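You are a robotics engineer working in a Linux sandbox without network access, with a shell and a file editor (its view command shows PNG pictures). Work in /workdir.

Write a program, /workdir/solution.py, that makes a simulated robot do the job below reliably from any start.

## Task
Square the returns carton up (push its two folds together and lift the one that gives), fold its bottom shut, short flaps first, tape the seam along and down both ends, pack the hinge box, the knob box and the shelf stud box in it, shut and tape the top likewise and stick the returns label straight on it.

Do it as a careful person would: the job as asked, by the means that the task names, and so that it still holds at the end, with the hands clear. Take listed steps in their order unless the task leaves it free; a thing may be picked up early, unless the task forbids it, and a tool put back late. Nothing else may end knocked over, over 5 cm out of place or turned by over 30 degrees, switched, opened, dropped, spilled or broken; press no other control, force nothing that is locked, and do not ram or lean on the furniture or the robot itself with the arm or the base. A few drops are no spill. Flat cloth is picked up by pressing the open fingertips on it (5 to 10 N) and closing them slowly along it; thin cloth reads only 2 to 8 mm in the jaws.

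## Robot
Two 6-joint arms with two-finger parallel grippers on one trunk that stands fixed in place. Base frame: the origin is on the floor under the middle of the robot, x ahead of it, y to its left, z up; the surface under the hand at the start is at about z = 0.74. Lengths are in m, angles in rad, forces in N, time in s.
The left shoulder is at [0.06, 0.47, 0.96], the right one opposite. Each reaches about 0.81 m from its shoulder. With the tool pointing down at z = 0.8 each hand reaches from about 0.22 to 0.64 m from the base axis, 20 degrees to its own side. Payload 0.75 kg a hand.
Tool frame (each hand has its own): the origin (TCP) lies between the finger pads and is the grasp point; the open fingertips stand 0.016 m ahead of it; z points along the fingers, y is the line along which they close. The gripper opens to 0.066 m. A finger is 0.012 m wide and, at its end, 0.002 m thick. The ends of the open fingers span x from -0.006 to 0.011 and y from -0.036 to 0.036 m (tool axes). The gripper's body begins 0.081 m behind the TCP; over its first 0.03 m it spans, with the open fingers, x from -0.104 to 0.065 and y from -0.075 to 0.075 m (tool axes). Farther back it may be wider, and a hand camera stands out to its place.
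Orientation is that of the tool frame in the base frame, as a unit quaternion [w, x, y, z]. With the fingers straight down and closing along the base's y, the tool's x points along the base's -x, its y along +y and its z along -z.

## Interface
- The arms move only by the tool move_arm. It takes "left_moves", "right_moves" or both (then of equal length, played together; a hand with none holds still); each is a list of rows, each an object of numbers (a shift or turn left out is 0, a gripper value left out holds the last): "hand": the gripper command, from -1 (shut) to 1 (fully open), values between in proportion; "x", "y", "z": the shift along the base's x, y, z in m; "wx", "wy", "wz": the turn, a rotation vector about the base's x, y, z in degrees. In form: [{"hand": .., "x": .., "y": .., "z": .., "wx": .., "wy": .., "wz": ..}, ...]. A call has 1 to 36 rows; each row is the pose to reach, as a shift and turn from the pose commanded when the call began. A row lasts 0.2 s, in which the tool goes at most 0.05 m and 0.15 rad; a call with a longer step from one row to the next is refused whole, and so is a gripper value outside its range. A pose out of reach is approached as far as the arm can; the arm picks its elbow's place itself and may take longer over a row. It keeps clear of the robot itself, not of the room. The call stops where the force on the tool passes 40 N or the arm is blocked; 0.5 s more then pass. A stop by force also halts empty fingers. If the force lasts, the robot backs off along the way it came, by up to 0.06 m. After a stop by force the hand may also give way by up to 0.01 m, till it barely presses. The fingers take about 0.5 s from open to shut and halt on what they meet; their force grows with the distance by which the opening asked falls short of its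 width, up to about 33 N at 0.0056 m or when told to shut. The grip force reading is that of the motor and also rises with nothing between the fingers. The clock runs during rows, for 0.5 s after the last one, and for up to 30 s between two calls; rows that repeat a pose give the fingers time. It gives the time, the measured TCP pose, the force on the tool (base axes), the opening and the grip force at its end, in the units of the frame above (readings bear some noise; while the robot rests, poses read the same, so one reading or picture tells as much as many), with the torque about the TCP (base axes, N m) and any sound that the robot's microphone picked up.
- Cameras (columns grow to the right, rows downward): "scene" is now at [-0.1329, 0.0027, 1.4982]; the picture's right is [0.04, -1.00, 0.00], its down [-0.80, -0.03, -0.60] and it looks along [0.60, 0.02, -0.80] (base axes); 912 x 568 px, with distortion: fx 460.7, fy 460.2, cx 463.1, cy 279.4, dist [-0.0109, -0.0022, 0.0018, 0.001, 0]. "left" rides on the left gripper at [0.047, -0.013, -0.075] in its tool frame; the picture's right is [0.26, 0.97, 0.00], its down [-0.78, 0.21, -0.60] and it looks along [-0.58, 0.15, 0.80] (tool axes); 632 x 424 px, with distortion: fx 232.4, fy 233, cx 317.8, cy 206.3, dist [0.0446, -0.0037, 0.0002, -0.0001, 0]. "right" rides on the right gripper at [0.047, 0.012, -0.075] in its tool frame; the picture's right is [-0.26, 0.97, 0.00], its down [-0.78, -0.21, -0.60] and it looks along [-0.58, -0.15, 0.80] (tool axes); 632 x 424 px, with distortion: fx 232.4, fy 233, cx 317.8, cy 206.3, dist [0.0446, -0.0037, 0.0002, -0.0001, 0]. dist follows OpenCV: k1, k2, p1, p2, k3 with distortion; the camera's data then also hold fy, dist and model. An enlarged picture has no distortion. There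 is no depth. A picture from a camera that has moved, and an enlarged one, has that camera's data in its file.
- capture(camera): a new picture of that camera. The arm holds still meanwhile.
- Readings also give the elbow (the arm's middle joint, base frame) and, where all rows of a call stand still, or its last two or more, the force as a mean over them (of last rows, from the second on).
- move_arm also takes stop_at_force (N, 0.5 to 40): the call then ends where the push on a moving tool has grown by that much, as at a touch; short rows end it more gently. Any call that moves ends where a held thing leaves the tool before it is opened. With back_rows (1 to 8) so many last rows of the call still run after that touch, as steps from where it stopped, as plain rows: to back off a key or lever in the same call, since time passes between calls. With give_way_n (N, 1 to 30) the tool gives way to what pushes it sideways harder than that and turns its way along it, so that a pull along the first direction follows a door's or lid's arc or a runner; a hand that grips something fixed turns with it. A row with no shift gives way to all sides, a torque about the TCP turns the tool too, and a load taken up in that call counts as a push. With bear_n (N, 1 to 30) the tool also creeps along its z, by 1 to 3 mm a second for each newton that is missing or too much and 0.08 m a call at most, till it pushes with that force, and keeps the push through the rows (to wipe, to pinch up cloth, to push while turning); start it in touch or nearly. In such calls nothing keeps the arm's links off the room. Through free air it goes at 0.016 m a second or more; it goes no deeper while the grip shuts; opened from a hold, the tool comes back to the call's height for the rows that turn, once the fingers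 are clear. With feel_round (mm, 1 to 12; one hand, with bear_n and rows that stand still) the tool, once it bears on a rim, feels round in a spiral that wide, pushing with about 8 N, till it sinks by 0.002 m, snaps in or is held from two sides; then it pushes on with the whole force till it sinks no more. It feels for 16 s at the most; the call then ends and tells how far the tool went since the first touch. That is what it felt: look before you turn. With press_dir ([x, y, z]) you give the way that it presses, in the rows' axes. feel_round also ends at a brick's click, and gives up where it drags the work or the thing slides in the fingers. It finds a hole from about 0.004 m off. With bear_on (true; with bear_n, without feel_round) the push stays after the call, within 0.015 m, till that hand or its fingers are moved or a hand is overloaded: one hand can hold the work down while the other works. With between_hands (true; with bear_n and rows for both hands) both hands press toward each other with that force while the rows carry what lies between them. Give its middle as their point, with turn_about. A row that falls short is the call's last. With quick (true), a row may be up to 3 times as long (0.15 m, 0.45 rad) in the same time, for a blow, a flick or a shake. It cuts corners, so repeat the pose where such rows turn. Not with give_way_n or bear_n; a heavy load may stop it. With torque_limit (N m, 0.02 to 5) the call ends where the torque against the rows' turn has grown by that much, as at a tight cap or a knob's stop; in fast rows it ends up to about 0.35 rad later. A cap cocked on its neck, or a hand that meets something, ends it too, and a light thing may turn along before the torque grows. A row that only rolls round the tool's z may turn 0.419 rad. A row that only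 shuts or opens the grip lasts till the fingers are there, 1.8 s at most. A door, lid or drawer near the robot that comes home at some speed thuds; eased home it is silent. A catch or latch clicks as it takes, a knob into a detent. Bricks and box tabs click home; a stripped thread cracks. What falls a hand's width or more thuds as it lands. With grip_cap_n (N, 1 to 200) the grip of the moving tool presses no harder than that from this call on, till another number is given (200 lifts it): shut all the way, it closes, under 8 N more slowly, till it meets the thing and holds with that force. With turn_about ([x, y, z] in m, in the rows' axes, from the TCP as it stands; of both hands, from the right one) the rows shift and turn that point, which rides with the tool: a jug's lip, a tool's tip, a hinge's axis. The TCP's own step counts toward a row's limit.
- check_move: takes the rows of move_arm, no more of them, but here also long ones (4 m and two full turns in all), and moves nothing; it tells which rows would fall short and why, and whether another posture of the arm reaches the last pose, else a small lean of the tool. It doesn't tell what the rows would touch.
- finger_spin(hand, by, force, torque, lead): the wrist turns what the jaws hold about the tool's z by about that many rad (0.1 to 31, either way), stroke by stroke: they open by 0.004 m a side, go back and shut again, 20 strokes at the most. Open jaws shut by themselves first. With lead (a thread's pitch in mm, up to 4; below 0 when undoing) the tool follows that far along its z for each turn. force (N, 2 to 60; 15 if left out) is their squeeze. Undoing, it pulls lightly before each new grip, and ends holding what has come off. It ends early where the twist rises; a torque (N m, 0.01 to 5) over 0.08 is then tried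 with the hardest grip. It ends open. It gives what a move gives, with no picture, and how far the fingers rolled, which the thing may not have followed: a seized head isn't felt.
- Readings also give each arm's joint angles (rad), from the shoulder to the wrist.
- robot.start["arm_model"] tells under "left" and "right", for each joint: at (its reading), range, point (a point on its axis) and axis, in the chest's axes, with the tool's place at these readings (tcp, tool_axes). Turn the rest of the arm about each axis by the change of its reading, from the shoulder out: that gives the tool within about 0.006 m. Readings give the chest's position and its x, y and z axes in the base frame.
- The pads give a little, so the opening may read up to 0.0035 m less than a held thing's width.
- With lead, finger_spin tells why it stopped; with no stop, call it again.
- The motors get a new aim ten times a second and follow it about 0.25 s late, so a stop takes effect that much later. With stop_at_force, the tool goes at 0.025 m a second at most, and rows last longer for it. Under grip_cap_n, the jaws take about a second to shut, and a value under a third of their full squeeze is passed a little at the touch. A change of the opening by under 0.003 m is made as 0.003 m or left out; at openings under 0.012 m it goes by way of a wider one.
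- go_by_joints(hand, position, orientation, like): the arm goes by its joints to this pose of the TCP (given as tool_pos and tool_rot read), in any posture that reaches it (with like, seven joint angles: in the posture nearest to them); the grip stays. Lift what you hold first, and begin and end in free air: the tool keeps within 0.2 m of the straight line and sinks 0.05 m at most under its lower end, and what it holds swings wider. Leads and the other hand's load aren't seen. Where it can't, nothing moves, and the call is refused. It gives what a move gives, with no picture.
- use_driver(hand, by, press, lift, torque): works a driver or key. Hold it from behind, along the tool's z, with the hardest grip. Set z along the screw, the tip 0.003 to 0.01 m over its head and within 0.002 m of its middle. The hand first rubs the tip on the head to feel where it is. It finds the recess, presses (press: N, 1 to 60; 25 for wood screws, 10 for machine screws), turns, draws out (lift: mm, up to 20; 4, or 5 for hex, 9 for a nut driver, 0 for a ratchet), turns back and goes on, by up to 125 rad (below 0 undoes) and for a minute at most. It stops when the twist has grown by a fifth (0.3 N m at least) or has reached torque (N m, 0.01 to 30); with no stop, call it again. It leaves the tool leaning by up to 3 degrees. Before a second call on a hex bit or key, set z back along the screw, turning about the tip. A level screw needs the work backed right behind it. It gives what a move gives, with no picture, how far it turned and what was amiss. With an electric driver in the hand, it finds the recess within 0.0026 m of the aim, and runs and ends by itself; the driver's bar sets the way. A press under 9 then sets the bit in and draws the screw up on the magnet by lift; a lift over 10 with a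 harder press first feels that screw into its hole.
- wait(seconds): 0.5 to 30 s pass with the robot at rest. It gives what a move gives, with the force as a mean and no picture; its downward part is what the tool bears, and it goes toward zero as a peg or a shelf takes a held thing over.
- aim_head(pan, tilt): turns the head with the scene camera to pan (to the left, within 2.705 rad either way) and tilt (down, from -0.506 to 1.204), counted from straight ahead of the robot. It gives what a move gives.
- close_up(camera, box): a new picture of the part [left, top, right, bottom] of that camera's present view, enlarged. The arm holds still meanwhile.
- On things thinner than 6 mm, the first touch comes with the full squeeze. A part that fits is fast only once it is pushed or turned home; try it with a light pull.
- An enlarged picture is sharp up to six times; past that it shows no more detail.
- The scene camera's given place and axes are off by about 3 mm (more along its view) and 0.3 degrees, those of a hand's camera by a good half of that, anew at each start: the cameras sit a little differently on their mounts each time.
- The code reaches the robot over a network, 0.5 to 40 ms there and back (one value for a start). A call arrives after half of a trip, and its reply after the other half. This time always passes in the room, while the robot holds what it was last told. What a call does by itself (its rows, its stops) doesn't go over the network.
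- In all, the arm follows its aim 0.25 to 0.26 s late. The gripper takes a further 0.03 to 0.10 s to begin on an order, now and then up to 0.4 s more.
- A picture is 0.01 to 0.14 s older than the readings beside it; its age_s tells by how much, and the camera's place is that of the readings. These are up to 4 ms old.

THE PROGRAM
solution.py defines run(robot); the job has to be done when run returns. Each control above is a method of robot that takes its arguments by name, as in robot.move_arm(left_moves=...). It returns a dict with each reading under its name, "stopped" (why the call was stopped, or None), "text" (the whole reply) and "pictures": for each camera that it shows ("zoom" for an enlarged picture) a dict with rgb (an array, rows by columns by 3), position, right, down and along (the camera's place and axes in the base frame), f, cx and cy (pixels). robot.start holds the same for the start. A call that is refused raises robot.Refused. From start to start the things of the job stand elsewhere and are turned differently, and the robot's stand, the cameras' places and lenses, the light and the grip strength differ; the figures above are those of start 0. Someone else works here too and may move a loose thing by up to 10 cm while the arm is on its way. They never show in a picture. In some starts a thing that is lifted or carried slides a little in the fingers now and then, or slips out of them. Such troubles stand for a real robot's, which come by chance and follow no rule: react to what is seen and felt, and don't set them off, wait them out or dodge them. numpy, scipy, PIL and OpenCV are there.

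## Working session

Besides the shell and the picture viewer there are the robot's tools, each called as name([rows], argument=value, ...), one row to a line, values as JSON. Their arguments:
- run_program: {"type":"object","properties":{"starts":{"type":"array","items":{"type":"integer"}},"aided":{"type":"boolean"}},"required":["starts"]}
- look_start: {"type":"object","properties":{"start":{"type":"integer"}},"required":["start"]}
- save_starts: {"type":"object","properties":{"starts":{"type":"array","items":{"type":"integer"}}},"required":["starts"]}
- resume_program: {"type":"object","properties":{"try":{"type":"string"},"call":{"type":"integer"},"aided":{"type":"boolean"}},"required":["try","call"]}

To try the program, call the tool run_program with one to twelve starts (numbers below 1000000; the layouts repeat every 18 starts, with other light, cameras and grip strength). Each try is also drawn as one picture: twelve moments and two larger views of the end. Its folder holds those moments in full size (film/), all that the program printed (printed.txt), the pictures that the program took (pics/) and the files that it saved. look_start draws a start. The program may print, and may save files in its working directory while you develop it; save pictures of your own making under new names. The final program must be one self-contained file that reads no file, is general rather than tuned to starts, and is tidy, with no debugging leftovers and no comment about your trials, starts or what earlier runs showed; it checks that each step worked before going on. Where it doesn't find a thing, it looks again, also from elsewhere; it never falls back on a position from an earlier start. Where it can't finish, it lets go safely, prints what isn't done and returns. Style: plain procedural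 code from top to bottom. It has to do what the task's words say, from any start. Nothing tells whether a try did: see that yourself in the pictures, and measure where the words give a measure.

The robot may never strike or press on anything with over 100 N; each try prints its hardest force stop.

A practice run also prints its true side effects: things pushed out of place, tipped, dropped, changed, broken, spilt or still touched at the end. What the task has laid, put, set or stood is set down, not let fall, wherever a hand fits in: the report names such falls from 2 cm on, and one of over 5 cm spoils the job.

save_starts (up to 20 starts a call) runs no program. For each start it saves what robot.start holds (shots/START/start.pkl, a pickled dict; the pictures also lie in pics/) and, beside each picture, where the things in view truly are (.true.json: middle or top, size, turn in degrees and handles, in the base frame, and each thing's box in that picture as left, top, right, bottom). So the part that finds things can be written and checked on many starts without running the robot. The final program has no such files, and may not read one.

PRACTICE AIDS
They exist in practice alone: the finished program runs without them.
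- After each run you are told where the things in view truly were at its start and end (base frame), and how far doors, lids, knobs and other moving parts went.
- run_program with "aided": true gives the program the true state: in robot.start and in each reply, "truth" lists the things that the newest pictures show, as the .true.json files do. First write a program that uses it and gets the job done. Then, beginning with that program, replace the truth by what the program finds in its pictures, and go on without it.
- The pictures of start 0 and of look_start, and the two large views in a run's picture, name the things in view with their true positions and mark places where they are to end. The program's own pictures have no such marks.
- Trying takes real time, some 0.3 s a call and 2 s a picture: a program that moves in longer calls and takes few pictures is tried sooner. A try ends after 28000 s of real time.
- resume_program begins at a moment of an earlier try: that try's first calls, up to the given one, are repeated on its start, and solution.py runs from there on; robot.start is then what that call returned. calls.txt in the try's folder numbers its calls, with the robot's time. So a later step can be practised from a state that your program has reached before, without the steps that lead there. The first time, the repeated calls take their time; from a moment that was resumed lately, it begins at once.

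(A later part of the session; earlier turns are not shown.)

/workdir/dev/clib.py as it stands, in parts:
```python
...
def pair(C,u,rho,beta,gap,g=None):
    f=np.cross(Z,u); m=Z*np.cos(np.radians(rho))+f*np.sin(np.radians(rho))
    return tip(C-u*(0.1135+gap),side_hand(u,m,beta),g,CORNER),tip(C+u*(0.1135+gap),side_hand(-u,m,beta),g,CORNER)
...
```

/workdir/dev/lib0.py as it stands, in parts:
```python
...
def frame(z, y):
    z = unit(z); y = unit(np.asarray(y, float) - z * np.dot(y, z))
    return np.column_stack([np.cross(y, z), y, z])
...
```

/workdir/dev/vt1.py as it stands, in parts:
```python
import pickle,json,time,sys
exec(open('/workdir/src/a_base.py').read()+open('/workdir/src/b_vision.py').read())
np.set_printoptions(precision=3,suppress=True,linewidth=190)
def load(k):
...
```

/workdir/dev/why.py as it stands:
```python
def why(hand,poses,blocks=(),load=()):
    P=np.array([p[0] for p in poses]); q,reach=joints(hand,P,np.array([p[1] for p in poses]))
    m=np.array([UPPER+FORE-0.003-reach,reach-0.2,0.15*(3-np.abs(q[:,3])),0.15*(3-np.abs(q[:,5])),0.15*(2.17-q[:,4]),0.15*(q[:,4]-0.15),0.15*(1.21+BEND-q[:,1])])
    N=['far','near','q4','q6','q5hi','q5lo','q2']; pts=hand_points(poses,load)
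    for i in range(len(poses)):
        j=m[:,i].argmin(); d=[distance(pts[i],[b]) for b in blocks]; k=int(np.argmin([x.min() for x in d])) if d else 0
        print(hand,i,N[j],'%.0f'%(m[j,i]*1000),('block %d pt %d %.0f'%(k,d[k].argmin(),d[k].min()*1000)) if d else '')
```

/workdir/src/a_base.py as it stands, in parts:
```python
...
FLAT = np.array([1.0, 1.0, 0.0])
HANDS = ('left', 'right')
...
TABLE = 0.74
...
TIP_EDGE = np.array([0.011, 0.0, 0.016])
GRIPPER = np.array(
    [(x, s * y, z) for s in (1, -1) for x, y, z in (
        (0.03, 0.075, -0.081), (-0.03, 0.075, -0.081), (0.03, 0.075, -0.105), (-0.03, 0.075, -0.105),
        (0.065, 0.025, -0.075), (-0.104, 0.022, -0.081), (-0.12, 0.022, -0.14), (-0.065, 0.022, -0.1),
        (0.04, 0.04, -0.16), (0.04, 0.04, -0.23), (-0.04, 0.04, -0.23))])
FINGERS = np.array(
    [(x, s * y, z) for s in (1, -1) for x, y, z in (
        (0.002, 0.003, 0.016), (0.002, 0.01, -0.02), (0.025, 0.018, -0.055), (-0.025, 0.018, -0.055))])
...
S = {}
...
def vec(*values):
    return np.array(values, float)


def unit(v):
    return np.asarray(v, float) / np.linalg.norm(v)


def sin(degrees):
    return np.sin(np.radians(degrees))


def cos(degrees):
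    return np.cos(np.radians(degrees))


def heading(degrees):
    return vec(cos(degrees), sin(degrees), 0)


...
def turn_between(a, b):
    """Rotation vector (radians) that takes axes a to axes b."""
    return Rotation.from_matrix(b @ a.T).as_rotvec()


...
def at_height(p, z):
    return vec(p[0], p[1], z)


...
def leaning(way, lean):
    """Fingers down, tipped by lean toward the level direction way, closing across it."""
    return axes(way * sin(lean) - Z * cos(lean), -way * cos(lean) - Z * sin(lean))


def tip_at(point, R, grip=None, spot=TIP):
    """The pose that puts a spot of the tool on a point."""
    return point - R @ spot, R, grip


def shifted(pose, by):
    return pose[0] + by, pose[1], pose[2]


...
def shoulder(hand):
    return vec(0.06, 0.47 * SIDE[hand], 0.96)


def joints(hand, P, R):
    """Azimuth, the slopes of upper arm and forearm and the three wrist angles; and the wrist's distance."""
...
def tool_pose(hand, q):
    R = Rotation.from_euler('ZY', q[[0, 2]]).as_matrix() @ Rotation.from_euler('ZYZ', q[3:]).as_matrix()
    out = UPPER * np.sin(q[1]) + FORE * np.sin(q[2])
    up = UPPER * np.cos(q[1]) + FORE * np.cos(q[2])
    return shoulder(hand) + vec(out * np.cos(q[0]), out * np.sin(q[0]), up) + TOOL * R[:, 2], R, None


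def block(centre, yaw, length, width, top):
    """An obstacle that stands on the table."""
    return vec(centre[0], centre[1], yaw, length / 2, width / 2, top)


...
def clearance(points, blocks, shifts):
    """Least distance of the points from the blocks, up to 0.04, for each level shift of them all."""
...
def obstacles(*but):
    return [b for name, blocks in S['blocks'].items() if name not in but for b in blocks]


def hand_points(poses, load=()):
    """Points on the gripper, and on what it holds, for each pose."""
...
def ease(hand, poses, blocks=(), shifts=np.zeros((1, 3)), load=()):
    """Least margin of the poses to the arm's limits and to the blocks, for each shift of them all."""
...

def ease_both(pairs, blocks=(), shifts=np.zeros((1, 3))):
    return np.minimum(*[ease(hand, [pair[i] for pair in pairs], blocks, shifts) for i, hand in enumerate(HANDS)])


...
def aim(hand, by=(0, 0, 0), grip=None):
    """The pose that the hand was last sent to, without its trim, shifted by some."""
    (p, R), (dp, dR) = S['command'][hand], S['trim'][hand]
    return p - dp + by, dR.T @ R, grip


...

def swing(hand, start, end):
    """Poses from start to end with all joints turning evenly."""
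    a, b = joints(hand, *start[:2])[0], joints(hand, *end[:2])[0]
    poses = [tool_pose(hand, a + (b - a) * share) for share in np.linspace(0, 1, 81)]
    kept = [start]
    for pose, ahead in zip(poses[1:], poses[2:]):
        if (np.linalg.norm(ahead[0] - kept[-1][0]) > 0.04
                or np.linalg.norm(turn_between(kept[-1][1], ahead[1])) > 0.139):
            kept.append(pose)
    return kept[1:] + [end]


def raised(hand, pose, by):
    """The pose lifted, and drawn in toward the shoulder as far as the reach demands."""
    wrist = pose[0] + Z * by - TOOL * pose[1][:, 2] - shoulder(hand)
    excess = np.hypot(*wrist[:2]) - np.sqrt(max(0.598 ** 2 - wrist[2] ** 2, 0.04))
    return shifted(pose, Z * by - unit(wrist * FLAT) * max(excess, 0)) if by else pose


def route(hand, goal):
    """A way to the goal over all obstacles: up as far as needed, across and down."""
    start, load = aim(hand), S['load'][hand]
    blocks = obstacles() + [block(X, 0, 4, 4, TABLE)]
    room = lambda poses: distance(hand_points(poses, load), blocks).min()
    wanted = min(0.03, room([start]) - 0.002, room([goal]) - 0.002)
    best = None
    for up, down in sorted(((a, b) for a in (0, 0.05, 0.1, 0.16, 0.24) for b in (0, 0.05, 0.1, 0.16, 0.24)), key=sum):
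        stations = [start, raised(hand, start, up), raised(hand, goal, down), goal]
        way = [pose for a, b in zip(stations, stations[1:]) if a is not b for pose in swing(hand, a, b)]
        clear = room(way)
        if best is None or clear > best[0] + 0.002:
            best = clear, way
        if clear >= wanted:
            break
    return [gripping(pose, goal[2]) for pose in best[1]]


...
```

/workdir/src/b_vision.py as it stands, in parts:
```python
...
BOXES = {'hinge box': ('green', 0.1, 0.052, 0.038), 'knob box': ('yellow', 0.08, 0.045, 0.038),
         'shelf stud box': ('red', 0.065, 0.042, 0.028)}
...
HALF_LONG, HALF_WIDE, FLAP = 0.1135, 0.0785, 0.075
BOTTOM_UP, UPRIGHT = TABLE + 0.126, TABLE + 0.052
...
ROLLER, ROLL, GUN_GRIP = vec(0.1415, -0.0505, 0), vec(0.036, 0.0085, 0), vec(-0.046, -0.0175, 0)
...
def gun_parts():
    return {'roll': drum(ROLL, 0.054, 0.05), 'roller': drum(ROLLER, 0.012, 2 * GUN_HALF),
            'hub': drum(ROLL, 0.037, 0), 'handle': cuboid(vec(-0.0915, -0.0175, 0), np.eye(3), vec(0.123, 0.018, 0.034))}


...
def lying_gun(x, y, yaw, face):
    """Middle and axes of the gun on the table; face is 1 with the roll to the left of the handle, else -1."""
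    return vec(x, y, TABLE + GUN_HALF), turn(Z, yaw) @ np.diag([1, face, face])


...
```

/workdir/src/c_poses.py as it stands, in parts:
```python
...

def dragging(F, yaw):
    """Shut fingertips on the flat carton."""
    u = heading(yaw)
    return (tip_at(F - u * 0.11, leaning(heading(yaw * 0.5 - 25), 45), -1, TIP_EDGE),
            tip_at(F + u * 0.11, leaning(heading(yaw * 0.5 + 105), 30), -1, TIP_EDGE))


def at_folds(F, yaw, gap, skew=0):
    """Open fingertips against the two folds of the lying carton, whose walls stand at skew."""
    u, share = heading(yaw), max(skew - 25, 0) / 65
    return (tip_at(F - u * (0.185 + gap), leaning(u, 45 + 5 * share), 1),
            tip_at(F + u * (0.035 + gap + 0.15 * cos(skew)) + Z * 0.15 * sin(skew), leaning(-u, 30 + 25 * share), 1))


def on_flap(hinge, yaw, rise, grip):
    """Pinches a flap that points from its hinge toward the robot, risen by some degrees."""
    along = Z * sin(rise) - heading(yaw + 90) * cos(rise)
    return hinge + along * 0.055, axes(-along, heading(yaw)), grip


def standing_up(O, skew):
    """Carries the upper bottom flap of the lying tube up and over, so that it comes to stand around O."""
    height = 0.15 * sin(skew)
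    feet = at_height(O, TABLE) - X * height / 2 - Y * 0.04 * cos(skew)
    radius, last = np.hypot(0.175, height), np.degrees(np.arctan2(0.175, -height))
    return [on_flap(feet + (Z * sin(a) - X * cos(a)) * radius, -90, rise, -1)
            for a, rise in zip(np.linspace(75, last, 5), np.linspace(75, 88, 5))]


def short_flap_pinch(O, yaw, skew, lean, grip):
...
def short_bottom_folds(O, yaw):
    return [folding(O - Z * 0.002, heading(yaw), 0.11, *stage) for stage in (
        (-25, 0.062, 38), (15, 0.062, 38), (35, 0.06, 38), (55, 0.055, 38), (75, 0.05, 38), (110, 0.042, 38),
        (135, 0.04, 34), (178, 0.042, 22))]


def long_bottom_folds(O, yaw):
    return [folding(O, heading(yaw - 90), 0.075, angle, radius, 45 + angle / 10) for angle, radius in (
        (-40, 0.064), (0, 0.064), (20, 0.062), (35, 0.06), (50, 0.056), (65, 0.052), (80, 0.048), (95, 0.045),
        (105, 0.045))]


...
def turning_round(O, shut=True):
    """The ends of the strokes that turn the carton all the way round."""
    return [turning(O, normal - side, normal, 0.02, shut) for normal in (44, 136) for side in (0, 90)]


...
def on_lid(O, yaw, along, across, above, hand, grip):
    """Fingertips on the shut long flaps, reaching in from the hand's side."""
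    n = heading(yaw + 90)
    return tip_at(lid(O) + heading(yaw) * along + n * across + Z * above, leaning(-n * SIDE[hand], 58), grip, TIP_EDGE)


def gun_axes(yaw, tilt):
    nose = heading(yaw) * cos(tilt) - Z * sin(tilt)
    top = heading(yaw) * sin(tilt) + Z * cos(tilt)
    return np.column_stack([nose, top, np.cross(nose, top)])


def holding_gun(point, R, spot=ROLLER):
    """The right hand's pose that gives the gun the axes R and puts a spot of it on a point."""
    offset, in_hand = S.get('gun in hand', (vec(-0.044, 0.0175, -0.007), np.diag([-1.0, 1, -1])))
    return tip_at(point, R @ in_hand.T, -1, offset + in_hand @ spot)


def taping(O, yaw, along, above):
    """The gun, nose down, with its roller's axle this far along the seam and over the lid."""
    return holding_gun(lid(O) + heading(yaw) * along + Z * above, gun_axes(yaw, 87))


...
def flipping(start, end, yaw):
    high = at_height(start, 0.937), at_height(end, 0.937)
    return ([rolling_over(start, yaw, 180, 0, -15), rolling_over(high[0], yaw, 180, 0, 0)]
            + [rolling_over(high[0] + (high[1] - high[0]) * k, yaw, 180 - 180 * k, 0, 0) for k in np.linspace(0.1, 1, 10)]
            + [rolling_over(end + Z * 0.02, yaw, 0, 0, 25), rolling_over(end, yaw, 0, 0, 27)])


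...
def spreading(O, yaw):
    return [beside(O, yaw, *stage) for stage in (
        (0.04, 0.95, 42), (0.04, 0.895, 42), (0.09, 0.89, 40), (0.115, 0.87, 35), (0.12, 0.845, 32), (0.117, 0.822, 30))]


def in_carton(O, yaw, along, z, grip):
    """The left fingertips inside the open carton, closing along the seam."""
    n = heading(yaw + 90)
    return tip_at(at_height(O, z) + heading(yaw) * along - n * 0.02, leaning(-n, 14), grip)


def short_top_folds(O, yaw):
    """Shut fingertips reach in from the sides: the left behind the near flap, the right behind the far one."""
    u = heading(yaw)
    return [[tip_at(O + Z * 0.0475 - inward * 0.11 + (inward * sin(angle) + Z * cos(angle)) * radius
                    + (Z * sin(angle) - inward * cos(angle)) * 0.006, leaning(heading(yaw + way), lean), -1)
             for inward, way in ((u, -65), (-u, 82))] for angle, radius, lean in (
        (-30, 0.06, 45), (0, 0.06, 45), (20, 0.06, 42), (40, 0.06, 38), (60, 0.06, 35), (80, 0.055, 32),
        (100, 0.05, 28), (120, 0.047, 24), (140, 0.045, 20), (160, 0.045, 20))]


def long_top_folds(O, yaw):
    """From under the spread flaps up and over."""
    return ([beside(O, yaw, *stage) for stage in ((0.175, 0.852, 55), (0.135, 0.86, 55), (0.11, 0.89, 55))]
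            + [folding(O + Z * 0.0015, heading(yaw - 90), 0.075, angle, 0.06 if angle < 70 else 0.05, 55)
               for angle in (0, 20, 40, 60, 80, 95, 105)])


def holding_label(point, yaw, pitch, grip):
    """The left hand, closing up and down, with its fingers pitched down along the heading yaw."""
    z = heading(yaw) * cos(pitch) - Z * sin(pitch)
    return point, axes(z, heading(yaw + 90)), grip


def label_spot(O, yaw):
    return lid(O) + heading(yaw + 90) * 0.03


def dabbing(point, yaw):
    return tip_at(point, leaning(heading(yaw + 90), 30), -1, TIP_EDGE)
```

```bash
cd /workdir
python3 - <<'E'
s=open('src/a_base.py').read()
a=s.index('def swing('); b=s.index('def raised(')
s=s[:a]+'''def posture(hand, pose, bent_back=False):
    """Joint angles for a pose, with the wrist bent the usual way or back."""
    q = joints(hand, *pose[:2])[0]
    return np.r_[q[:3], q[3] - np.pi * np.sign(q[3]), -q[4], q[5] - np.pi * np.sign(q[5])] if bent_back else q


def swing(hand, a, b):
    """Poses from one posture to another with all joints turning evenly."""
    poses = [tool_pose(hand, a + (b - a) * share) for share in np.linspace(0, 1, 61)]
    kept = poses[:1]
    for pose, ahead in zip(poses[1:], poses[2:]):
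        if (np.linalg.norm(ahead[0] - kept[-1][0]) > 0.045
                or np.linalg.norm(turn_between(kept[-1][1], ahead[1])) > 0.142):
            kept.append(pose)
    return kept[1:] + poses[-1:]


'''+s[b:]
s=s.replace('''        stations = [start, raised(hand, start, up), raised(hand, goal, down), goal]
        way = [pose for a, b in zip(stations, stations[1:]) if a is not b for pose in swing(hand, a, b)]
''','''        stations = [posture(hand, start, bent_back), posture(hand, raised(hand, start, up), bent_back),
                    posture(hand, raised(hand, goal, down)), posture(hand, goal)]
        way = [pose for a, b in zip(stations, stations[1:]) if (a != b).any() for pose in swing(hand, a, b)] + [goal]
''').replace('''    start, load = aim(hand), S['load'][hand]
''','''    start, load, bent_back = aim(hand), S['load'][hand], S['reading'][hand + '_joint angles'][5] < 0
''')
s=s.replace('''def ease_both(pairs, blocks=(), shifts=np.zeros((1, 3))):
    return np.minimum(*[ease(hand, [pair[i] for pair in pairs], blocks, shifts) for i, hand in enumerate(HANDS)])
''','''def easiest(hand, ways, blocks):
    """The margin of the way, a list of poses, that suits the arm best, and its number; earlier ones go first."""
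    margins = [min(ease(hand, way, blocks)[0], 0.02) for way in ways]
    return max(margins), int(np.argmax(margins))
''')
open('src/a_base.py','w').write(s)
E
grep -n "aim(hand)" src/a_base.py | head; sed -n 1,12p runs/019_start0/printed.txt | cut -c1-220; grep -l "e7" -r runs/*/solution.py 2>/dev/null | head -3; ls runs/018* runs/017* | head -30
```

```text
282:    goal = aim(hand)
292:            (p, R, _), (at, has, _) = aim(hand), measured(hand)
326:    start, load, bent_back = aim(hand), S['load'][hand], S['reading'][hand + '_joint angles'][5] < 0
373:                most -= (steps[hand][0] - aim(hand)[0]) @ way / len(hands)
 t=75.2 l [0.386  0.0623 0.8329] err [-1.7  0.5 -7.3] 0.5deg F [3.4, -1.3, -2.5] op 0.066 0.1 q [0.661, 0.565, 0.0, 1.827, 1.412, 0.665, -2.068]
 t=75.2 r [ 0.3739 -0.3347  0.931 ] err [-1.8  1.5  2.2] 1.2deg F [-0.1, 0.8, -0.5] op 0.066 0.0 q [-0.117, 0.159, 0.0, 2.21, 1.11, 1.274, -2.311]
(array([0.96  , 0.7016, 0.    , 1.8382, 2.8808, 0.5626, 2.4175]), np.float64(0.41319416962849026)) (array([-0.2927,  0.4803,  0.    ,  2.4826,  1.6566,  1.1306,  2.4521]), np.float64(0.25165815699572813))
TEXT ['left hand out of reach, approached as far as the arm can: row 4 (row 4: joint 6 at its end (1 is at the shoulder); short by 0.008 m and 0.07 rad)', 'right hand out of reach, approached as far as the arm can: row 4
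 t=76.7 l [0.3824 0.011  0.831 ] err [ 6.6 40.1  9. ] 18.9deg F [-0.5, 1.5, 1.6] op 0.066 0.0 q [0.833, 0.597, 0.0, 1.873, 2.199, 0.45, -3.053]
 t=76.7 r [ 0.3742 -0.3559  0.878 ] err [-1.6 21.  56. ] 20.9deg F [0.4, 0.0, 2.5] op 0.066 0.1 q [-0.199, 0.234, 0.0, 2.4, 1.36, 1.094, -3.054]
dict_keys(['stopped', 'text', 't', 'left_tool_pos', 'left_tool_rot', 'left_contact_force', 'left_ft_torque', 'left_opening', 'left_grip_force', 'left_joint angles', 'left_elbow', 'left hand out of reach, approached as fa
runs/043_start0/solution.py
runs/045_start0/solution.py
runs/017_start0:
calls.txt
film
film.png
pics
printed.txt
solution.py
states.pkl

runs/018_start0:
calls.txt
film
film.png
pics
printed.txt
solution.py
states.pkl
```

```bash
cd /workdir && for d in $(grep -l "RL=ori(-Y,45); RR=ori(Y,30)" runs/*/solution.py); do echo $d; grep -v "^#" $(dirname $d)/printed.txt | cut -c1-150 | tail -32; done
```

```text
runs/012_start0/solution.py
down l [0.341 0.203 0.767] e[1 1 6] F[0.8, -0.2, 1.0] o0.0660 r [ 0.349 -0.448  0.953] e[-1  2  3] F[2.6, 0.7, 0.1] o0.0660 
grip l [0.34  0.202 0.765] e[0 1 5] F[0.1, 0.8, 3.6] o0.0512 r [ 0.349 -0.448  0.953] e[-1  2  3] F[3.1, 1.1, -0.1] o0.0660 
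[0.339, 0.215, 0.847] -57.0 2
up l [0.337 0.207 0.853] e[-3  6 -7] F[0.6, 0.9, -4.0] o0.0512 r [ 0.349 -0.448  0.953] e[-1  2  3] F[2.1, 0.8, -0.9] o0.0660 
[0.301, 0.423, 0.759] 0.0
down l [0.328 0.054 0.769] e[-2 -1  5] F[0.7, -0.9, 1.4] o0.0660 r [ 0.349 -0.448  0.953] e[-1  2  3] F[2.8, 0.3, 0.0] o0.0660 
grip l [0.328 0.055 0.767] e[-2  0  3] F[-0.5, 0.6, 0.8] o0.0442 r [ 0.349 -0.448  0.953] e[-1  2  3] F[2.9, 0.8, 0.1] o0.0660 
[0.321, 0.067, 0.839] 24.0 2
up l [0.325 0.062 0.847] e[ -5   7 -17] F[-0.7, -0.1, -3.7] o0.0440 r [ 0.349 -0.448  0.953] e[-1  2  3] F[3.0, 0.1, -1.1] o0.0660 
[0.292, 0.335, 0.759] 0.0
 l [0.375 0.006 0.771] e[-3  5 -2] F[-2.2, 3.2, 1.0] o0.0660 r [ 0.375 -0.419  0.774] e[0 1 9] F[0.8, 0.3, 2.0] o0.0660 
touch l [0.376 0.005 0.758] e[-2  4  1] F[-2.7, 5.1, 5.2] o0.0660 r [ 0.374 -0.419  0.758] e[-1  1 13] F[-7.3, -3.6, 19.5] o0.0646 
 l [0.376 0.005 0.758] e[-2  4 -2] F[-2.2, 3.2, 3.7] o0.0658 r [ 0.374 -0.419  0.759] e[-2  1  9] F[-3.5, -1.1, 10.5] o0.0654 
 l [ 0.379 -0.011  0.76 ] e[ 1  8 -1] F[-4.5, 9.3, 5.8] o0.0656 r [ 0.38  -0.405  0.759] e[  5 -15   9] F[0.1, -8.9, 5.5] o0.0660 
 t=45.2 C [0.375, -0.13, 0.742] yaw -91.0 tilt 0 | th=2.0 
 l [ 0.383 -0.008  0.76 ] e[ 4 11 -1] F[-4.9, 12.4, 7.7] o0.0656 r [ 0.379 -0.398  0.802] e[  4 -20   2] F[1.7, -11.5, -1.5] o0.0660 
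 t=47.0 C [0.377, -0.127, 0.753] yaw -92.0 tilt 6 | th=2.0 
 l [ 0.386 -0.007  0.76 ] e[ 8 15  0] F[-5.2, 15.5, 8.4] o0.0658 r [ 0.38  -0.396  0.804] e[  4 -23   1] F[1.1, -14.7, -0.9] o0.0660 
 t=47.7 C [0.381, -0.125, 0.754] yaw -92.0 tilt 6 | th=2.1 
 l [ 0.387 -0.007  0.76 ] e[ 9 18  0] F[-7.7, 20.1, 13.9] o0.0658 r [ 0.38  -0.395  0.806] e[  4 -27   1] F[1.6, -16.6, 0.6] o0.0660 
 t=48.4 C [0.382, -0.125, 0.755] yaw -92.0 tilt 7 | th=2.1 
 l [ 0.39  -0.008  0.761] e[11 20  0] F[-9.1, 24.7, 16.0] o0.0660 r [ 0.38  -0.395  0.809] e[  5 -32   1] F[0.7, -20.6, -0.2] o0.0660 
 t=49.2 C [0.384, -0.125, 0.756] yaw -92.0 tilt 7 | th=2.1 
 l [ 0.392 -0.009  0.761] e[14 22  1] F[-10.0, 26.4, 18.3] o0.0660 r [ 0.381 -0.395  0.811] e[  5 -37   0] F[-0.2, -24.2, 1.4] o0.0660 
 t=49.9 C [0.386, -0.126, 0.756] yaw -92.0 tilt 8 | th=2.1 
 l [ 0.393 -0.009  0.761] e[14 25  1] F[-11.4, 31.6, 20.1] o0.0660 r [ 0.381 -0.395  0.813] e[  5 -42  -2] F[-0.8, -26.9, 1.8] o0.0660 
 t=50.6 C [0.387, -0.126, 0.757] yaw -92.0 tilt 8 | th=2.1 
 l [ 0.398 -0.01   0.761] e[20 27  1] F[-10.0, 29.9, 20.5] o0.0660 r [ 0.382 -0.387  0.818] e[  6 -39   1] F[-2.3, -24.6, 6.7] o0.0658 
 t=51.4 C [0.392, -0.128, 0.742] yaw -91.0 tilt 0 | th=24.6 
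runs/013_start0/solution.py
 l [ 0.398 -0.01   0.761] e[10  9  1] F[1.8, 6.1, 4.1] o0.0660 r [ 0.379 -0.387  0.822] e[  3 -11   5] F[1.7, -8.3, 1.8] o0.0660 
 #46 C [0.392, -0.129, 0.742] yaw -92.0 tilt 0 | th=26.2 
40 l [ 0.397 -0.009  0.761] e[10 10  1] F[0.7, 5.1, 2.7] o0.0660 r [ 0.377 -0.369  0.852] e[  2 -13   2] F[1.5, -6.7, 0.5] o0.0660 
 #47 C [0.391, -0.129, 0.742] yaw -92.0 tilt 0 | th=40.1 
55 l [ 0.398 -0.009  0.76 ] e[10 10  1] F[0.0, 8.4, 5.1] o0.0660 r [ 0.379 -0.341  0.879] e[  4 -13   4] F[1.3, -7.4, 2.0] o0.0660 
 #48 C [0.391, -0.13, 0.742] yaw -92.0 tilt 0 | th=56.2 
70 l [ 0.397 -0.008  0.759] e[10 10  0] F[1.3, 6.1, 2.3] o0.0660 r [ 0.379 -0.302  0.9  ] e[ 3 -7  7] F[0.3, -4.0, 4.2] o0.0660 
 #49 C [0.389, -0.134, 0.742] yaw -92.0 tilt 0 | th=75.2 
80 l [ 0.395 -0.012  0.761] e[7 6 2] F[0.8, 1.5, 1.4] o0.0660 r [ 0.377 -0.275  0.905] e[ 1 -4  6] F[-0.9, -2.3, 1.6] o0.0660 
 #50 C [0.383, -0.14, 0.742] yaw -92.0 tilt 0 | th=88.1 
90 l [ 0.394 -0.014  0.761] e[6 5 2] F[0.9, 1.2, 0.6] o0.0660 r [ 0.376 -0.25   0.907] e[ 0 -5  7] F[-0.3, -2.4, 2.3] o0.0660 
 #51 C [0.381, -0.143, 0.744] yaw -91.0 tilt 1 | th=98.0 
97 l [ 0.386 -0.014  0.767] e[ -1   5 -16] F[3.1, -1.6, -3.0] o0.0660 r [ 0.376 -0.245  0.907] e[ 1 -1  8] F[0.7, -0.5, 1.1] o0.0660 
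 #53 C [0.381, -0.146, 0.746] yaw -91.0 tilt 2 | th=100.8 
105 l [ 0.389 -0.019  0.803] e[  2   7 -18] F[3.5, -0.6, -2.8] o0.0660 r [ 0.377 -0.25   0.906] e[ 1 -1  7] F[1.1, -1.0, 1.3] o0.0660 
 #54 C [0.382, -0.167, 0.747] yaw -91.0 tilt 3 | th=105.9 
115 l [ 0.39  -0.027  0.828] e[  3  12 -25] F[0.2, 2.1, -3.7] o0.0660 r [ 0.378 -0.251  0.905] e[ 2 -3  7] F[0.7, -2.6, 2.1] o0.0660 
 #55 C [0.396, -0.19, 0.758] yaw -87.0 tilt 7 | th=117.5 
125 l [ 0.391 -0.04   0.848] e[  3  11 -25] F[-0.5, 2.2, -2.8] o0.0660 r [ 0.376 -0.244  0.904] e[ 1 -5  5] F[-1.3, -2.4, 0.9] o0.0660 
 #57 C [0.394, -0.192, 0.781] yaw -83.0 tilt 14 | th=131.6 
130 l [ 0.392 -0.044  0.855] e[  4  12 -26] F[-0.3, 4.2, -3.3] o0.0660 r [ 0.376 -0.238  0.903] e[ 0 -6  5] F[-1.9, -3.5, 1.3] o0.0660 
 #58 C [0.388, -0.179, 0.79] yaw -85.0 tilt 20 | th=135.0 
115 #60 C [0.394, -0.197, 0.772] yaw -85.0 tilt 11 | th=128.2 
105 #61 C [0.383, -0.194, 0.746] yaw -89.0 tilt 2 | th=116.2 
97 #62 C [0.38, -0.191, 0.742] yaw -90.0 tilt 0 | th=111.2 
90 #63 C [0.38, -0.191, 0.742] yaw -90.0 tilt 0 | th=111.1 
80 #64 C [0.38, -0.191, 0.742] yaw -90.0 tilt 0 | th=109.1 
70 #65 C [0.38, -0.191, 0.742] yaw -90.0 tilt 0 | th=101.2 
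60 #66 C [0.38, -0.191, 0.742] yaw -90.0 tilt 0 | th=92.5 
 #67 C [0.378, -0.181, 0.742] yaw -91.0 tilt 0 | th=61.2 
 #68 C [0.378, -0.179, 0.742] yaw -91.0 tilt 0 | th=61.1 
```

```bash
cd /workdir && python3 - <<'E'
s=open('src/c_poses.py').read()
a=s.index('def dragging('); b=s.index('def at_folds(')
s=s[:a]+'''def dragging(hand, point, lean):
    """Shut fingertips on a point, leaning out from the shoulder."""
    return tip_at(point, leaning(unit((point - shoulder(hand)) * FLAT), lean), -1, TIP_EDGE)


def on_box(centre, way, lean, above, grip):
    """Fingers astride a box whose length lies along way."""
    return tip_at(at_height(centre, TABLE + 0.015 + above) + way * 0.014, leaning(way, lean), grip)


'''+s[b:]
a=s.index('def standing_up(')
s=s[:a]+'''def upper_hinge(F, yaw, skew):
    """Where the upper bottom flap of the lying tube is hinged."""
    return F + heading(yaw) * (0.15 * cos(skew) - 0.075) - heading(yaw + 90) * 0.05 + Z * (0.004 + 0.15 * sin(skew))


'''+s[a:]
a=s.index('def in_carton('); b=s.index('def short_top_folds(')
s=s[:a]+'''def in_carton(O, yaw, along, across, above):
    """The left hand with a box across the open carton, this far above its floor."""
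    n = heading(yaw + 90)
    return on_box(O + heading(yaw) * along + n * across, -n, 16, 0.007 + above, None)


'''+s[b:]
open('src/c_poses.py','w').write(s)
E
cat > src/d_places.py <<'E'


# ---------------------------------------------------------- places to work
# For a carton over the origin with its seam at some heading, each to_... function gives what a step needs:
# the poses of the left hand, those of the right hand, points that the carton and the tape gun take up,
# and how far behind the table's near edge the carton's middle has to lie.

PLACES = np.array([(x, y, 0) for x in np.arange(0.31, 0.52, 0.01) for y in np.arange(-0.3, 0.1, 0.01)])
SEAM_YAWS = (-10, 0, -20, 10, -30)
LYING, BOTTOM, TOP = Z * TABLE, Z * BOTTOM_UP, Z * UPRIGHT


def footprint(yaw, half_long=HALF_LONG, half_wide=HALF_WIDE):
    return [heading(yaw) * a * half_long + heading(yaw + 90) * b * half_wide + Z * 0.75
            for a in np.linspace(-1, 1, 7) for b in np.linspace(-1, 1, 5)]


def to_drag(yaw):
    return [dragging('left', vec(0.4, -0.2, TABLE) - heading(yaw) * 0.13, 45)], [], footprint(yaw, 0.185, 0.125), 0.06


def to_square(yaw):
    left, right = zip(at_folds(LYING, yaw, 0.022), at_folds(LYING, yaw, 0, 40), at_folds(LYING, yaw, 0, 88))
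    pinch = on_flap(upper_hinge(LYING, yaw, 48), yaw, 45, 0.6)
    return left, right + (pinch, shifted(pinch, -0.03 * pinch[1][:, 2])), footprint(yaw, 0.185, 0.125), 0.06


def to_stand(yaw):
    left, right = short_flap_pinch(BOTTOM, yaw, 48, 15, 0.6)
    return [left], [right] + standing_up(BOTTOM, 48), footprint(yaw, 0.165, 0.07), 0.09


def to_fold_short(yaw):
    pairs = [short_flap_pinch(BOTTOM, yaw, skew, 10, -1) for skew in (90, 143)] + short_bottom_folds(BOTTOM, yaw)
    return (*zip(*pairs), footprint(yaw), 0.1)


def to_turn(middle, shut):
    disc = [point for yaw in range(0, 180, 30) for point in footprint(yaw)]
    return lambda yaw: (*zip(*turning_round(middle, shut)), disc, 0.115 if middle is BOTTOM else 0.085)


def to_tape(middle):
    def needs(yaw):
        poses = [taping(middle, yaw, *spot) for spot in ((-0.015, 0.012), (0.14, 0.03), (0.14, -0.05))]
        gun = hand_points(poses, gun_load())[:, len(GRIPPER) + len(FINGERS):].reshape(-1, 3)
        return [holding_seam(middle, yaw, 0)], poses, footprint(yaw) + list(gun), 0.115 if middle is BOTTOM else 0.085
    return needs


def to_shut_bottom(yaw):
    left, right = zip(*long_bottom_folds(BOTTOM, yaw))
    hold, tape, solid, setback = to_tape(BOTTOM)(yaw)
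    return list(left) + hold, list(right) + tape, solid, setback


def to_lift(yaw):
    return (*zip(*flipping(BOTTOM, TOP, yaw)[:2]), footprint(yaw), 0.11)


def to_pack(yaw):
    left, right = zip(*flipping(BOTTOM, TOP, yaw)[1:], *spreading(TOP, yaw), *short_top_folds(TOP, yaw),
                      *long_top_folds(TOP, yaw))
    boxes = tuple(in_carton(TOP, yaw, *spot) for spot in ((0.03, -0.01, 0), (-0.034, -0.01, 0), (0, 0, 0.125)))
    legs = [heading(yaw) * 0.17 * cos(a) + heading(yaw + 90) * side * HALF_WIDE + Z * (0.937 + 0.17 * sin(a))
            for a in (-40, -20, 0, 20) for side in (-1, 1)]
    hold, tape, solid, setback = to_tape(TOP)(yaw)
    return left + boxes, right + tuple(tape), solid + legs, setback


def to_label(yaw):
    spot, u = label_spot(TOP, yaw), heading(yaw)
    return ([holding_label(spot - u * back + Z * above, yaw, 20, -1) for back, above in ((0.055, 0.08), (0.085, 0.01))],
            [dabbing(spot + u * along, yaw) for along in (-0.043, 0.04)], footprint(yaw), 0.085)


def margin(needs, yaw, blocks, places):
    left, right, solid, setback = needs(yaw)
    return np.min([clearance(np.array(solid), blocks, places), places[:, 0] - S['near edge'] - setback]
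                  + [ease(hand, poses, blocks, places) for hand, poses in zip(HANDS, (left, right)) if poses], axis=0)


def choose(needs, yaws, here, blocks):
    """The place near here and the heading that suit a step best, and the margin that they leave."""
    best = None
    for rank, yaw in enumerate(yaws):
        margins = margin(needs, yaw, blocks, PLACES)
        scores = np.minimum(margins, 0.025) - 0.05 * np.linalg.norm(PLACES - here * FLAT, axis=1) - 0.001 * rank
        if best is None or scores.max() > best[0]:
            best = scores.max(), PLACES[scores.argmax()], yaw, margins[scores.argmax()]
    return best[1:]


def suits(needs, O, yaw, best):
    """Whether the step can as well be done where the carton is."""
    return margin(needs, yaw, obstacles('carton'), (O * FLAT)[None])[0] > min(0.012, best - 0.006)


def plan_work():
    """Notes the room that the work on the carton will take, so that the boxes can be kept out of it."""
    blocks = obstacles('carton', *BOXES)
    here, yaw = S['carton']
    cloud = [footprint(yaw, 0.185, 0.125) + here * FLAT]
    for needs, yaws in ((to_square, (-90, -80, -100)), (to_stand, [-90]), (to_fold_short, [-90]),
                        (to_turn(BOTTOM, False), [0]), (to_shut_bottom, SEAM_YAWS), (to_turn(BOTTOM, True), [0]),
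                        (to_pack, SEAM_YAWS)):
        here, yaw, _ = choose(needs, yaws, here, blocks)
        left, right, solid, _ = needs(yaw)
        cloud += [here + solid, here + hand_points(list(left) + list(right)).reshape(-1, 3)]
    S['work room'] = np.vstack([cloud[0][:0]] + cloud[1:])
    S['packing place'] = here, yaw
E
python3 - <<'E'
s=open('/workdir/src/c_poses.py').read()
a=s.index('def gun_axes(')
s=s[:a]+'''def holding_seam(O, yaw, above):
    """The left fingers lie across the near half of the seam and keep both long flaps down."""
    return on_lid(O, yaw, -0.06, -0.022, above, 'left', 0)


'''+s[a:]
s=s.replace('''def holding_gun(point''','''def gun_in_hand():
    """The gun's middle and axes in the right tool's frame."""
    return S.get('gun in hand', (vec(-0.044, 0.0175, -0.007), np.diag([-1.0, 1, -1])))


def gun_load():
    offset, in_hand = gun_in_hand()
    return offset + np.vstack([gun_parts()['roll'][::3], gun_parts()['roller'][::5]]) @ in_hand.T


def holding_gun(point''').replace('''    offset, in_hand = S.get('gun in hand', (vec(-0.044, 0.0175, -0.007), np.diag([-1.0, 1, -1])))
    return tip_at''','''    offset, in_hand = gun_in_hand()
    return tip_at''')
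open('/workdir/src/c_poses.py','w').write(s)
E
cat > dev/pl3.py <<'E'
import pickle,time,sys
exec(''.join(open('/workdir/src/'+f).read() for f in ('a_base.py','b_vision.py','c_poses.py','d_places.py'))+open('dev/why.py').read())
np.set_printoptions(precision=3,suppress=True,linewidth=190)
ROBOT=[block((-0.1, 0), 0, 0.57, 1.4, 0.83)] + [block(shoulder(hand), 0, 0.14, 0.14, 1.0) for hand in HANDS]
L=pickle.load(open('dev/layouts.pkl','rb'))
def scene(l):
    c,a=l['label']; B={'robot':ROBOT,'leaflet':l['leaflet'],'feeder':[block(c+heading(a)*0.026,a,0.12,0.118,0.815),block(c,a,0.114,0.076,0.815)]}
    o,R=lying_gun(*l['gun']); y=l['gun'][2]
    B['gun']=[block(o+R@ROLL,y,0.1,0.1,0.8),block(o+R@vec(-0.09,-0.0175,0),y,0.13,0.024,0.79),block(o+R@vec(0.11,-0.035,0),y,0.09,0.06,0.8)]
    S['near edge']=l['near']; S['left edge']=l['left']; S['blocks']=B
if __name__=='__main__':
  for k in map(int,sys.argv[1:]) if sys.argv[1:] else range(18):
    l=L[k]; scene(l); here=vec(*l['flat'][:2],0); s='%2d'%k; t0=time.time()
    for n,needs,yaws in (('sq',to_square,(-90,-80,-100)),('st',to_stand,[-90]),('sh',to_fold_short,[-90]),('tO',to_turn(BOTTOM,False),[0]),('B',to_shut_bottom,SEAM_YAWS),('tB',to_turn(BOTTOM,True),[0]),('P',to_pack,SEAM_YAWS),('tU',to_turn(TOP,True),[0]),('T',to_tape(TOP),SEAM_YAWS),('L',to_label,SEAM_YAWS)):
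        here,yaw,m=choose(needs,yaws,here,obstacles()); s+=' %s %2.0f,%3.0f,%d:%2.0f'%(n,here[0]*100,here[1]*100,yaw,m*1000)
    print(s,'%.1fs'%(time.time()-t0))
E
python3 dev/pl3.py
```

```text
 0 sq 37,-21,-90:33 st 37,-21,-90:29 sh 35,-10,-90:25 tO 39, -6,0:28 B 39, -6,-10:40 tB 39, -6,0:40 P 36, -5,10:23 tU 36, -5,0:26 T 36, -5,-10:40 L 42, -5,-10:29 3.2s
 1 sq 39,-19,-90:26 st 39,-19,-90:34 sh 35,-10,-90:25 tO 39, -6,0:28 B 39, -6,-10:39 tB 39, -6,0:40 P 35, -6,10:20 tU 36, -6,0:26 T 36, -6,-10:40 L 42, -6,-10:29 2.3s
 2 sq 41, -9,-90:25 st 41, -9,-90:25 sh 42, -6,-90:25 tO 44, -2,0:25 B 44, -4,-10:25 tB 44, -4,0:30 P 42,  3,-20:20 tU 42,  3,0:39 T 42,  3,-10:31 L 42,  2,-10:29 2.5s
 3 sq 35, -3,-80: 8 st 35, -3,-90:30 sh 35, -3,-90:25 tO 38, -3,0:25 B 38, -3,-10:40 tB 38, -3,0:40 P 37, -4,10:22 tU 37, -4,0:30 T 37, -4,-10:26 L 42, -4,-10:29 2.4s
 4 sq 39,-19,-90:33 st 40,-19,-90:25 sh 41, -7,-90:25 tO 43, -4,0:26 B 43, -4,-10:30 tB 43, -4,0:30 P 42,  3,-20:20 tU 42,  3,0:40 T 42,  3,-10:31 L 42,  2,-10:29 2.4s
 5 sq 43,-19,-90:26 st 42,-18,-90:25 sh 41, -7,-90:25 tO 43, -4,0:26 B 43, -4,-10:30 tB 43, -4,0:30 P 41,  2,-20:18 tU 41,  2,0:29 T 41,  2,-10:40 L 42,  2,-10:29 2.4s
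 6 sq 36, -3,-90:25 st 36, -4,-90:30 sh 37, -4,-90:30 tO 38, -4,0:25 B 38, -4,-10:25 tB 38, -4,0:25 P 37, -4,10:22 tU 37, -4,0:30 T 37, -4,-10:40 L 42, -4,-10:29 2.4s
 7 sq 47,-21,-90:27 st 45,-15,-90:28 sh 46, -4,-90:26 tO 46,  0,0:14 B 47,  0,-20:25 tB 47,  0,0:23 P 43,  3,-20:15 tU 44,  3,0:25 T 44,  0,-10:25 L 44,  0,-10:25 2.3s
 8 sq 39,-21,-90:40 st 39,-20,-90:26 sh 37, -9,-90:27 tO 39, -6,0:28 B 39, -6,-10:40 tB 39, -6,0:40 P 36, -5,10:23 tU 36, -5,0:26 T 36, -5,-10:40 L 42, -5,-10:29 2.3s
 9 sq 36,-30,-100: 9 st 34,-23,-90:25 sh 35,-10,-90:25 tO 36, -8,0:-7 B 35,-12,-30:10 tB 36,-12,0:20 P 31, -6,0:-4 tU 34,-10,0:17 T 32, -8,-10: 5 L 40, -7,-10: 9 2.3s
10 sq 36,-20,-80:20 st 36,-20,-90:40 sh 35,-10,-90:25 tO 40, -8,0:21 B 40, -8,-10:40 tB 40, -9,0:31 P 35, -6,10:20 tU 36, -8,0:25 T 36, -8,-10:40 L 42, -8,-10:29 2.2s
11 sq 39,-20,-90:28 st 39,-20,-90:26 sh 37, -9,-90:27 tO 39, -6,0:28 B 39, -6,-10:40 tB 39, -6,0:40 P 36, -5,10:23 tU 36, -5,0:26 T 36, -5,-10:40 L 42, -5,-10:29 2.4s
12 sq 46,-27,-80:26 st 40,-19,-90:25 sh 41, -7,-90:25 tO 42, -9,0:12 B 43,-10,-10:27 tB 42,-10,0:14 P 38,  0,-20: 9 tU 40,-10,0:28 T 40,-10,-10:30 L 42,-10,-10:29 2.4s
13 sq 36,-18,-80:20 st 36,-18,-90:40 sh 35,-10,-90:26 tO 40, -8,0:21 B 40, -8,-10:32 tB 40, -9,0:31 P 35, -6,10:20 tU 36, -8,0:25 T 36, -8,-10:40 L 42, -8,-10:29 2.5s
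14 sq 36,-14,-80:20 st 36,-14,-90:40 sh 35,-10,-90:25 tO 39, -6,0:28 B 39, -6,-10:40 tB 39, -6,0:40 P 36, -5,10:20 tU 36, -5,0:26 T 36, -5,-10:40 L 42, -5,-10:29 2.6s
15 sq 45, -9,-90:26 st 43,-11,-90:29 sh 41, -7,-90:27 tO 42, -6,0:25 B 42, -6,-10:25 tB 42, -6,0:25 P 42,  3,-20:20 tU 42,  3,0:40 T 42,  3,-10:31 L 42,  2,-10:29 2.4s
16 sq 33, -7,-90:20 st 35, -7,-90:30 sh 36, -7,-90:30 tO 39, -6,0:28 B 39, -6,-10:40 tB 39, -6,0:32 P 36, -5,10:23 tU 36, -5,0:26 T 36, -5,-10:40 L 42, -5,-10:29 2.5s
17 sq 40,-23,-90:26 st 41,-18,-90:30 sh 42, -6,-90:30 tO 43, -4,0:25 B 43, -4,-10:25 tB 43, -4,0:25 P 42,  3,-20:20 tU 42,  3,0:40 T 42,  3,-10:31 L 42,  2,-10:29 2.4s
```

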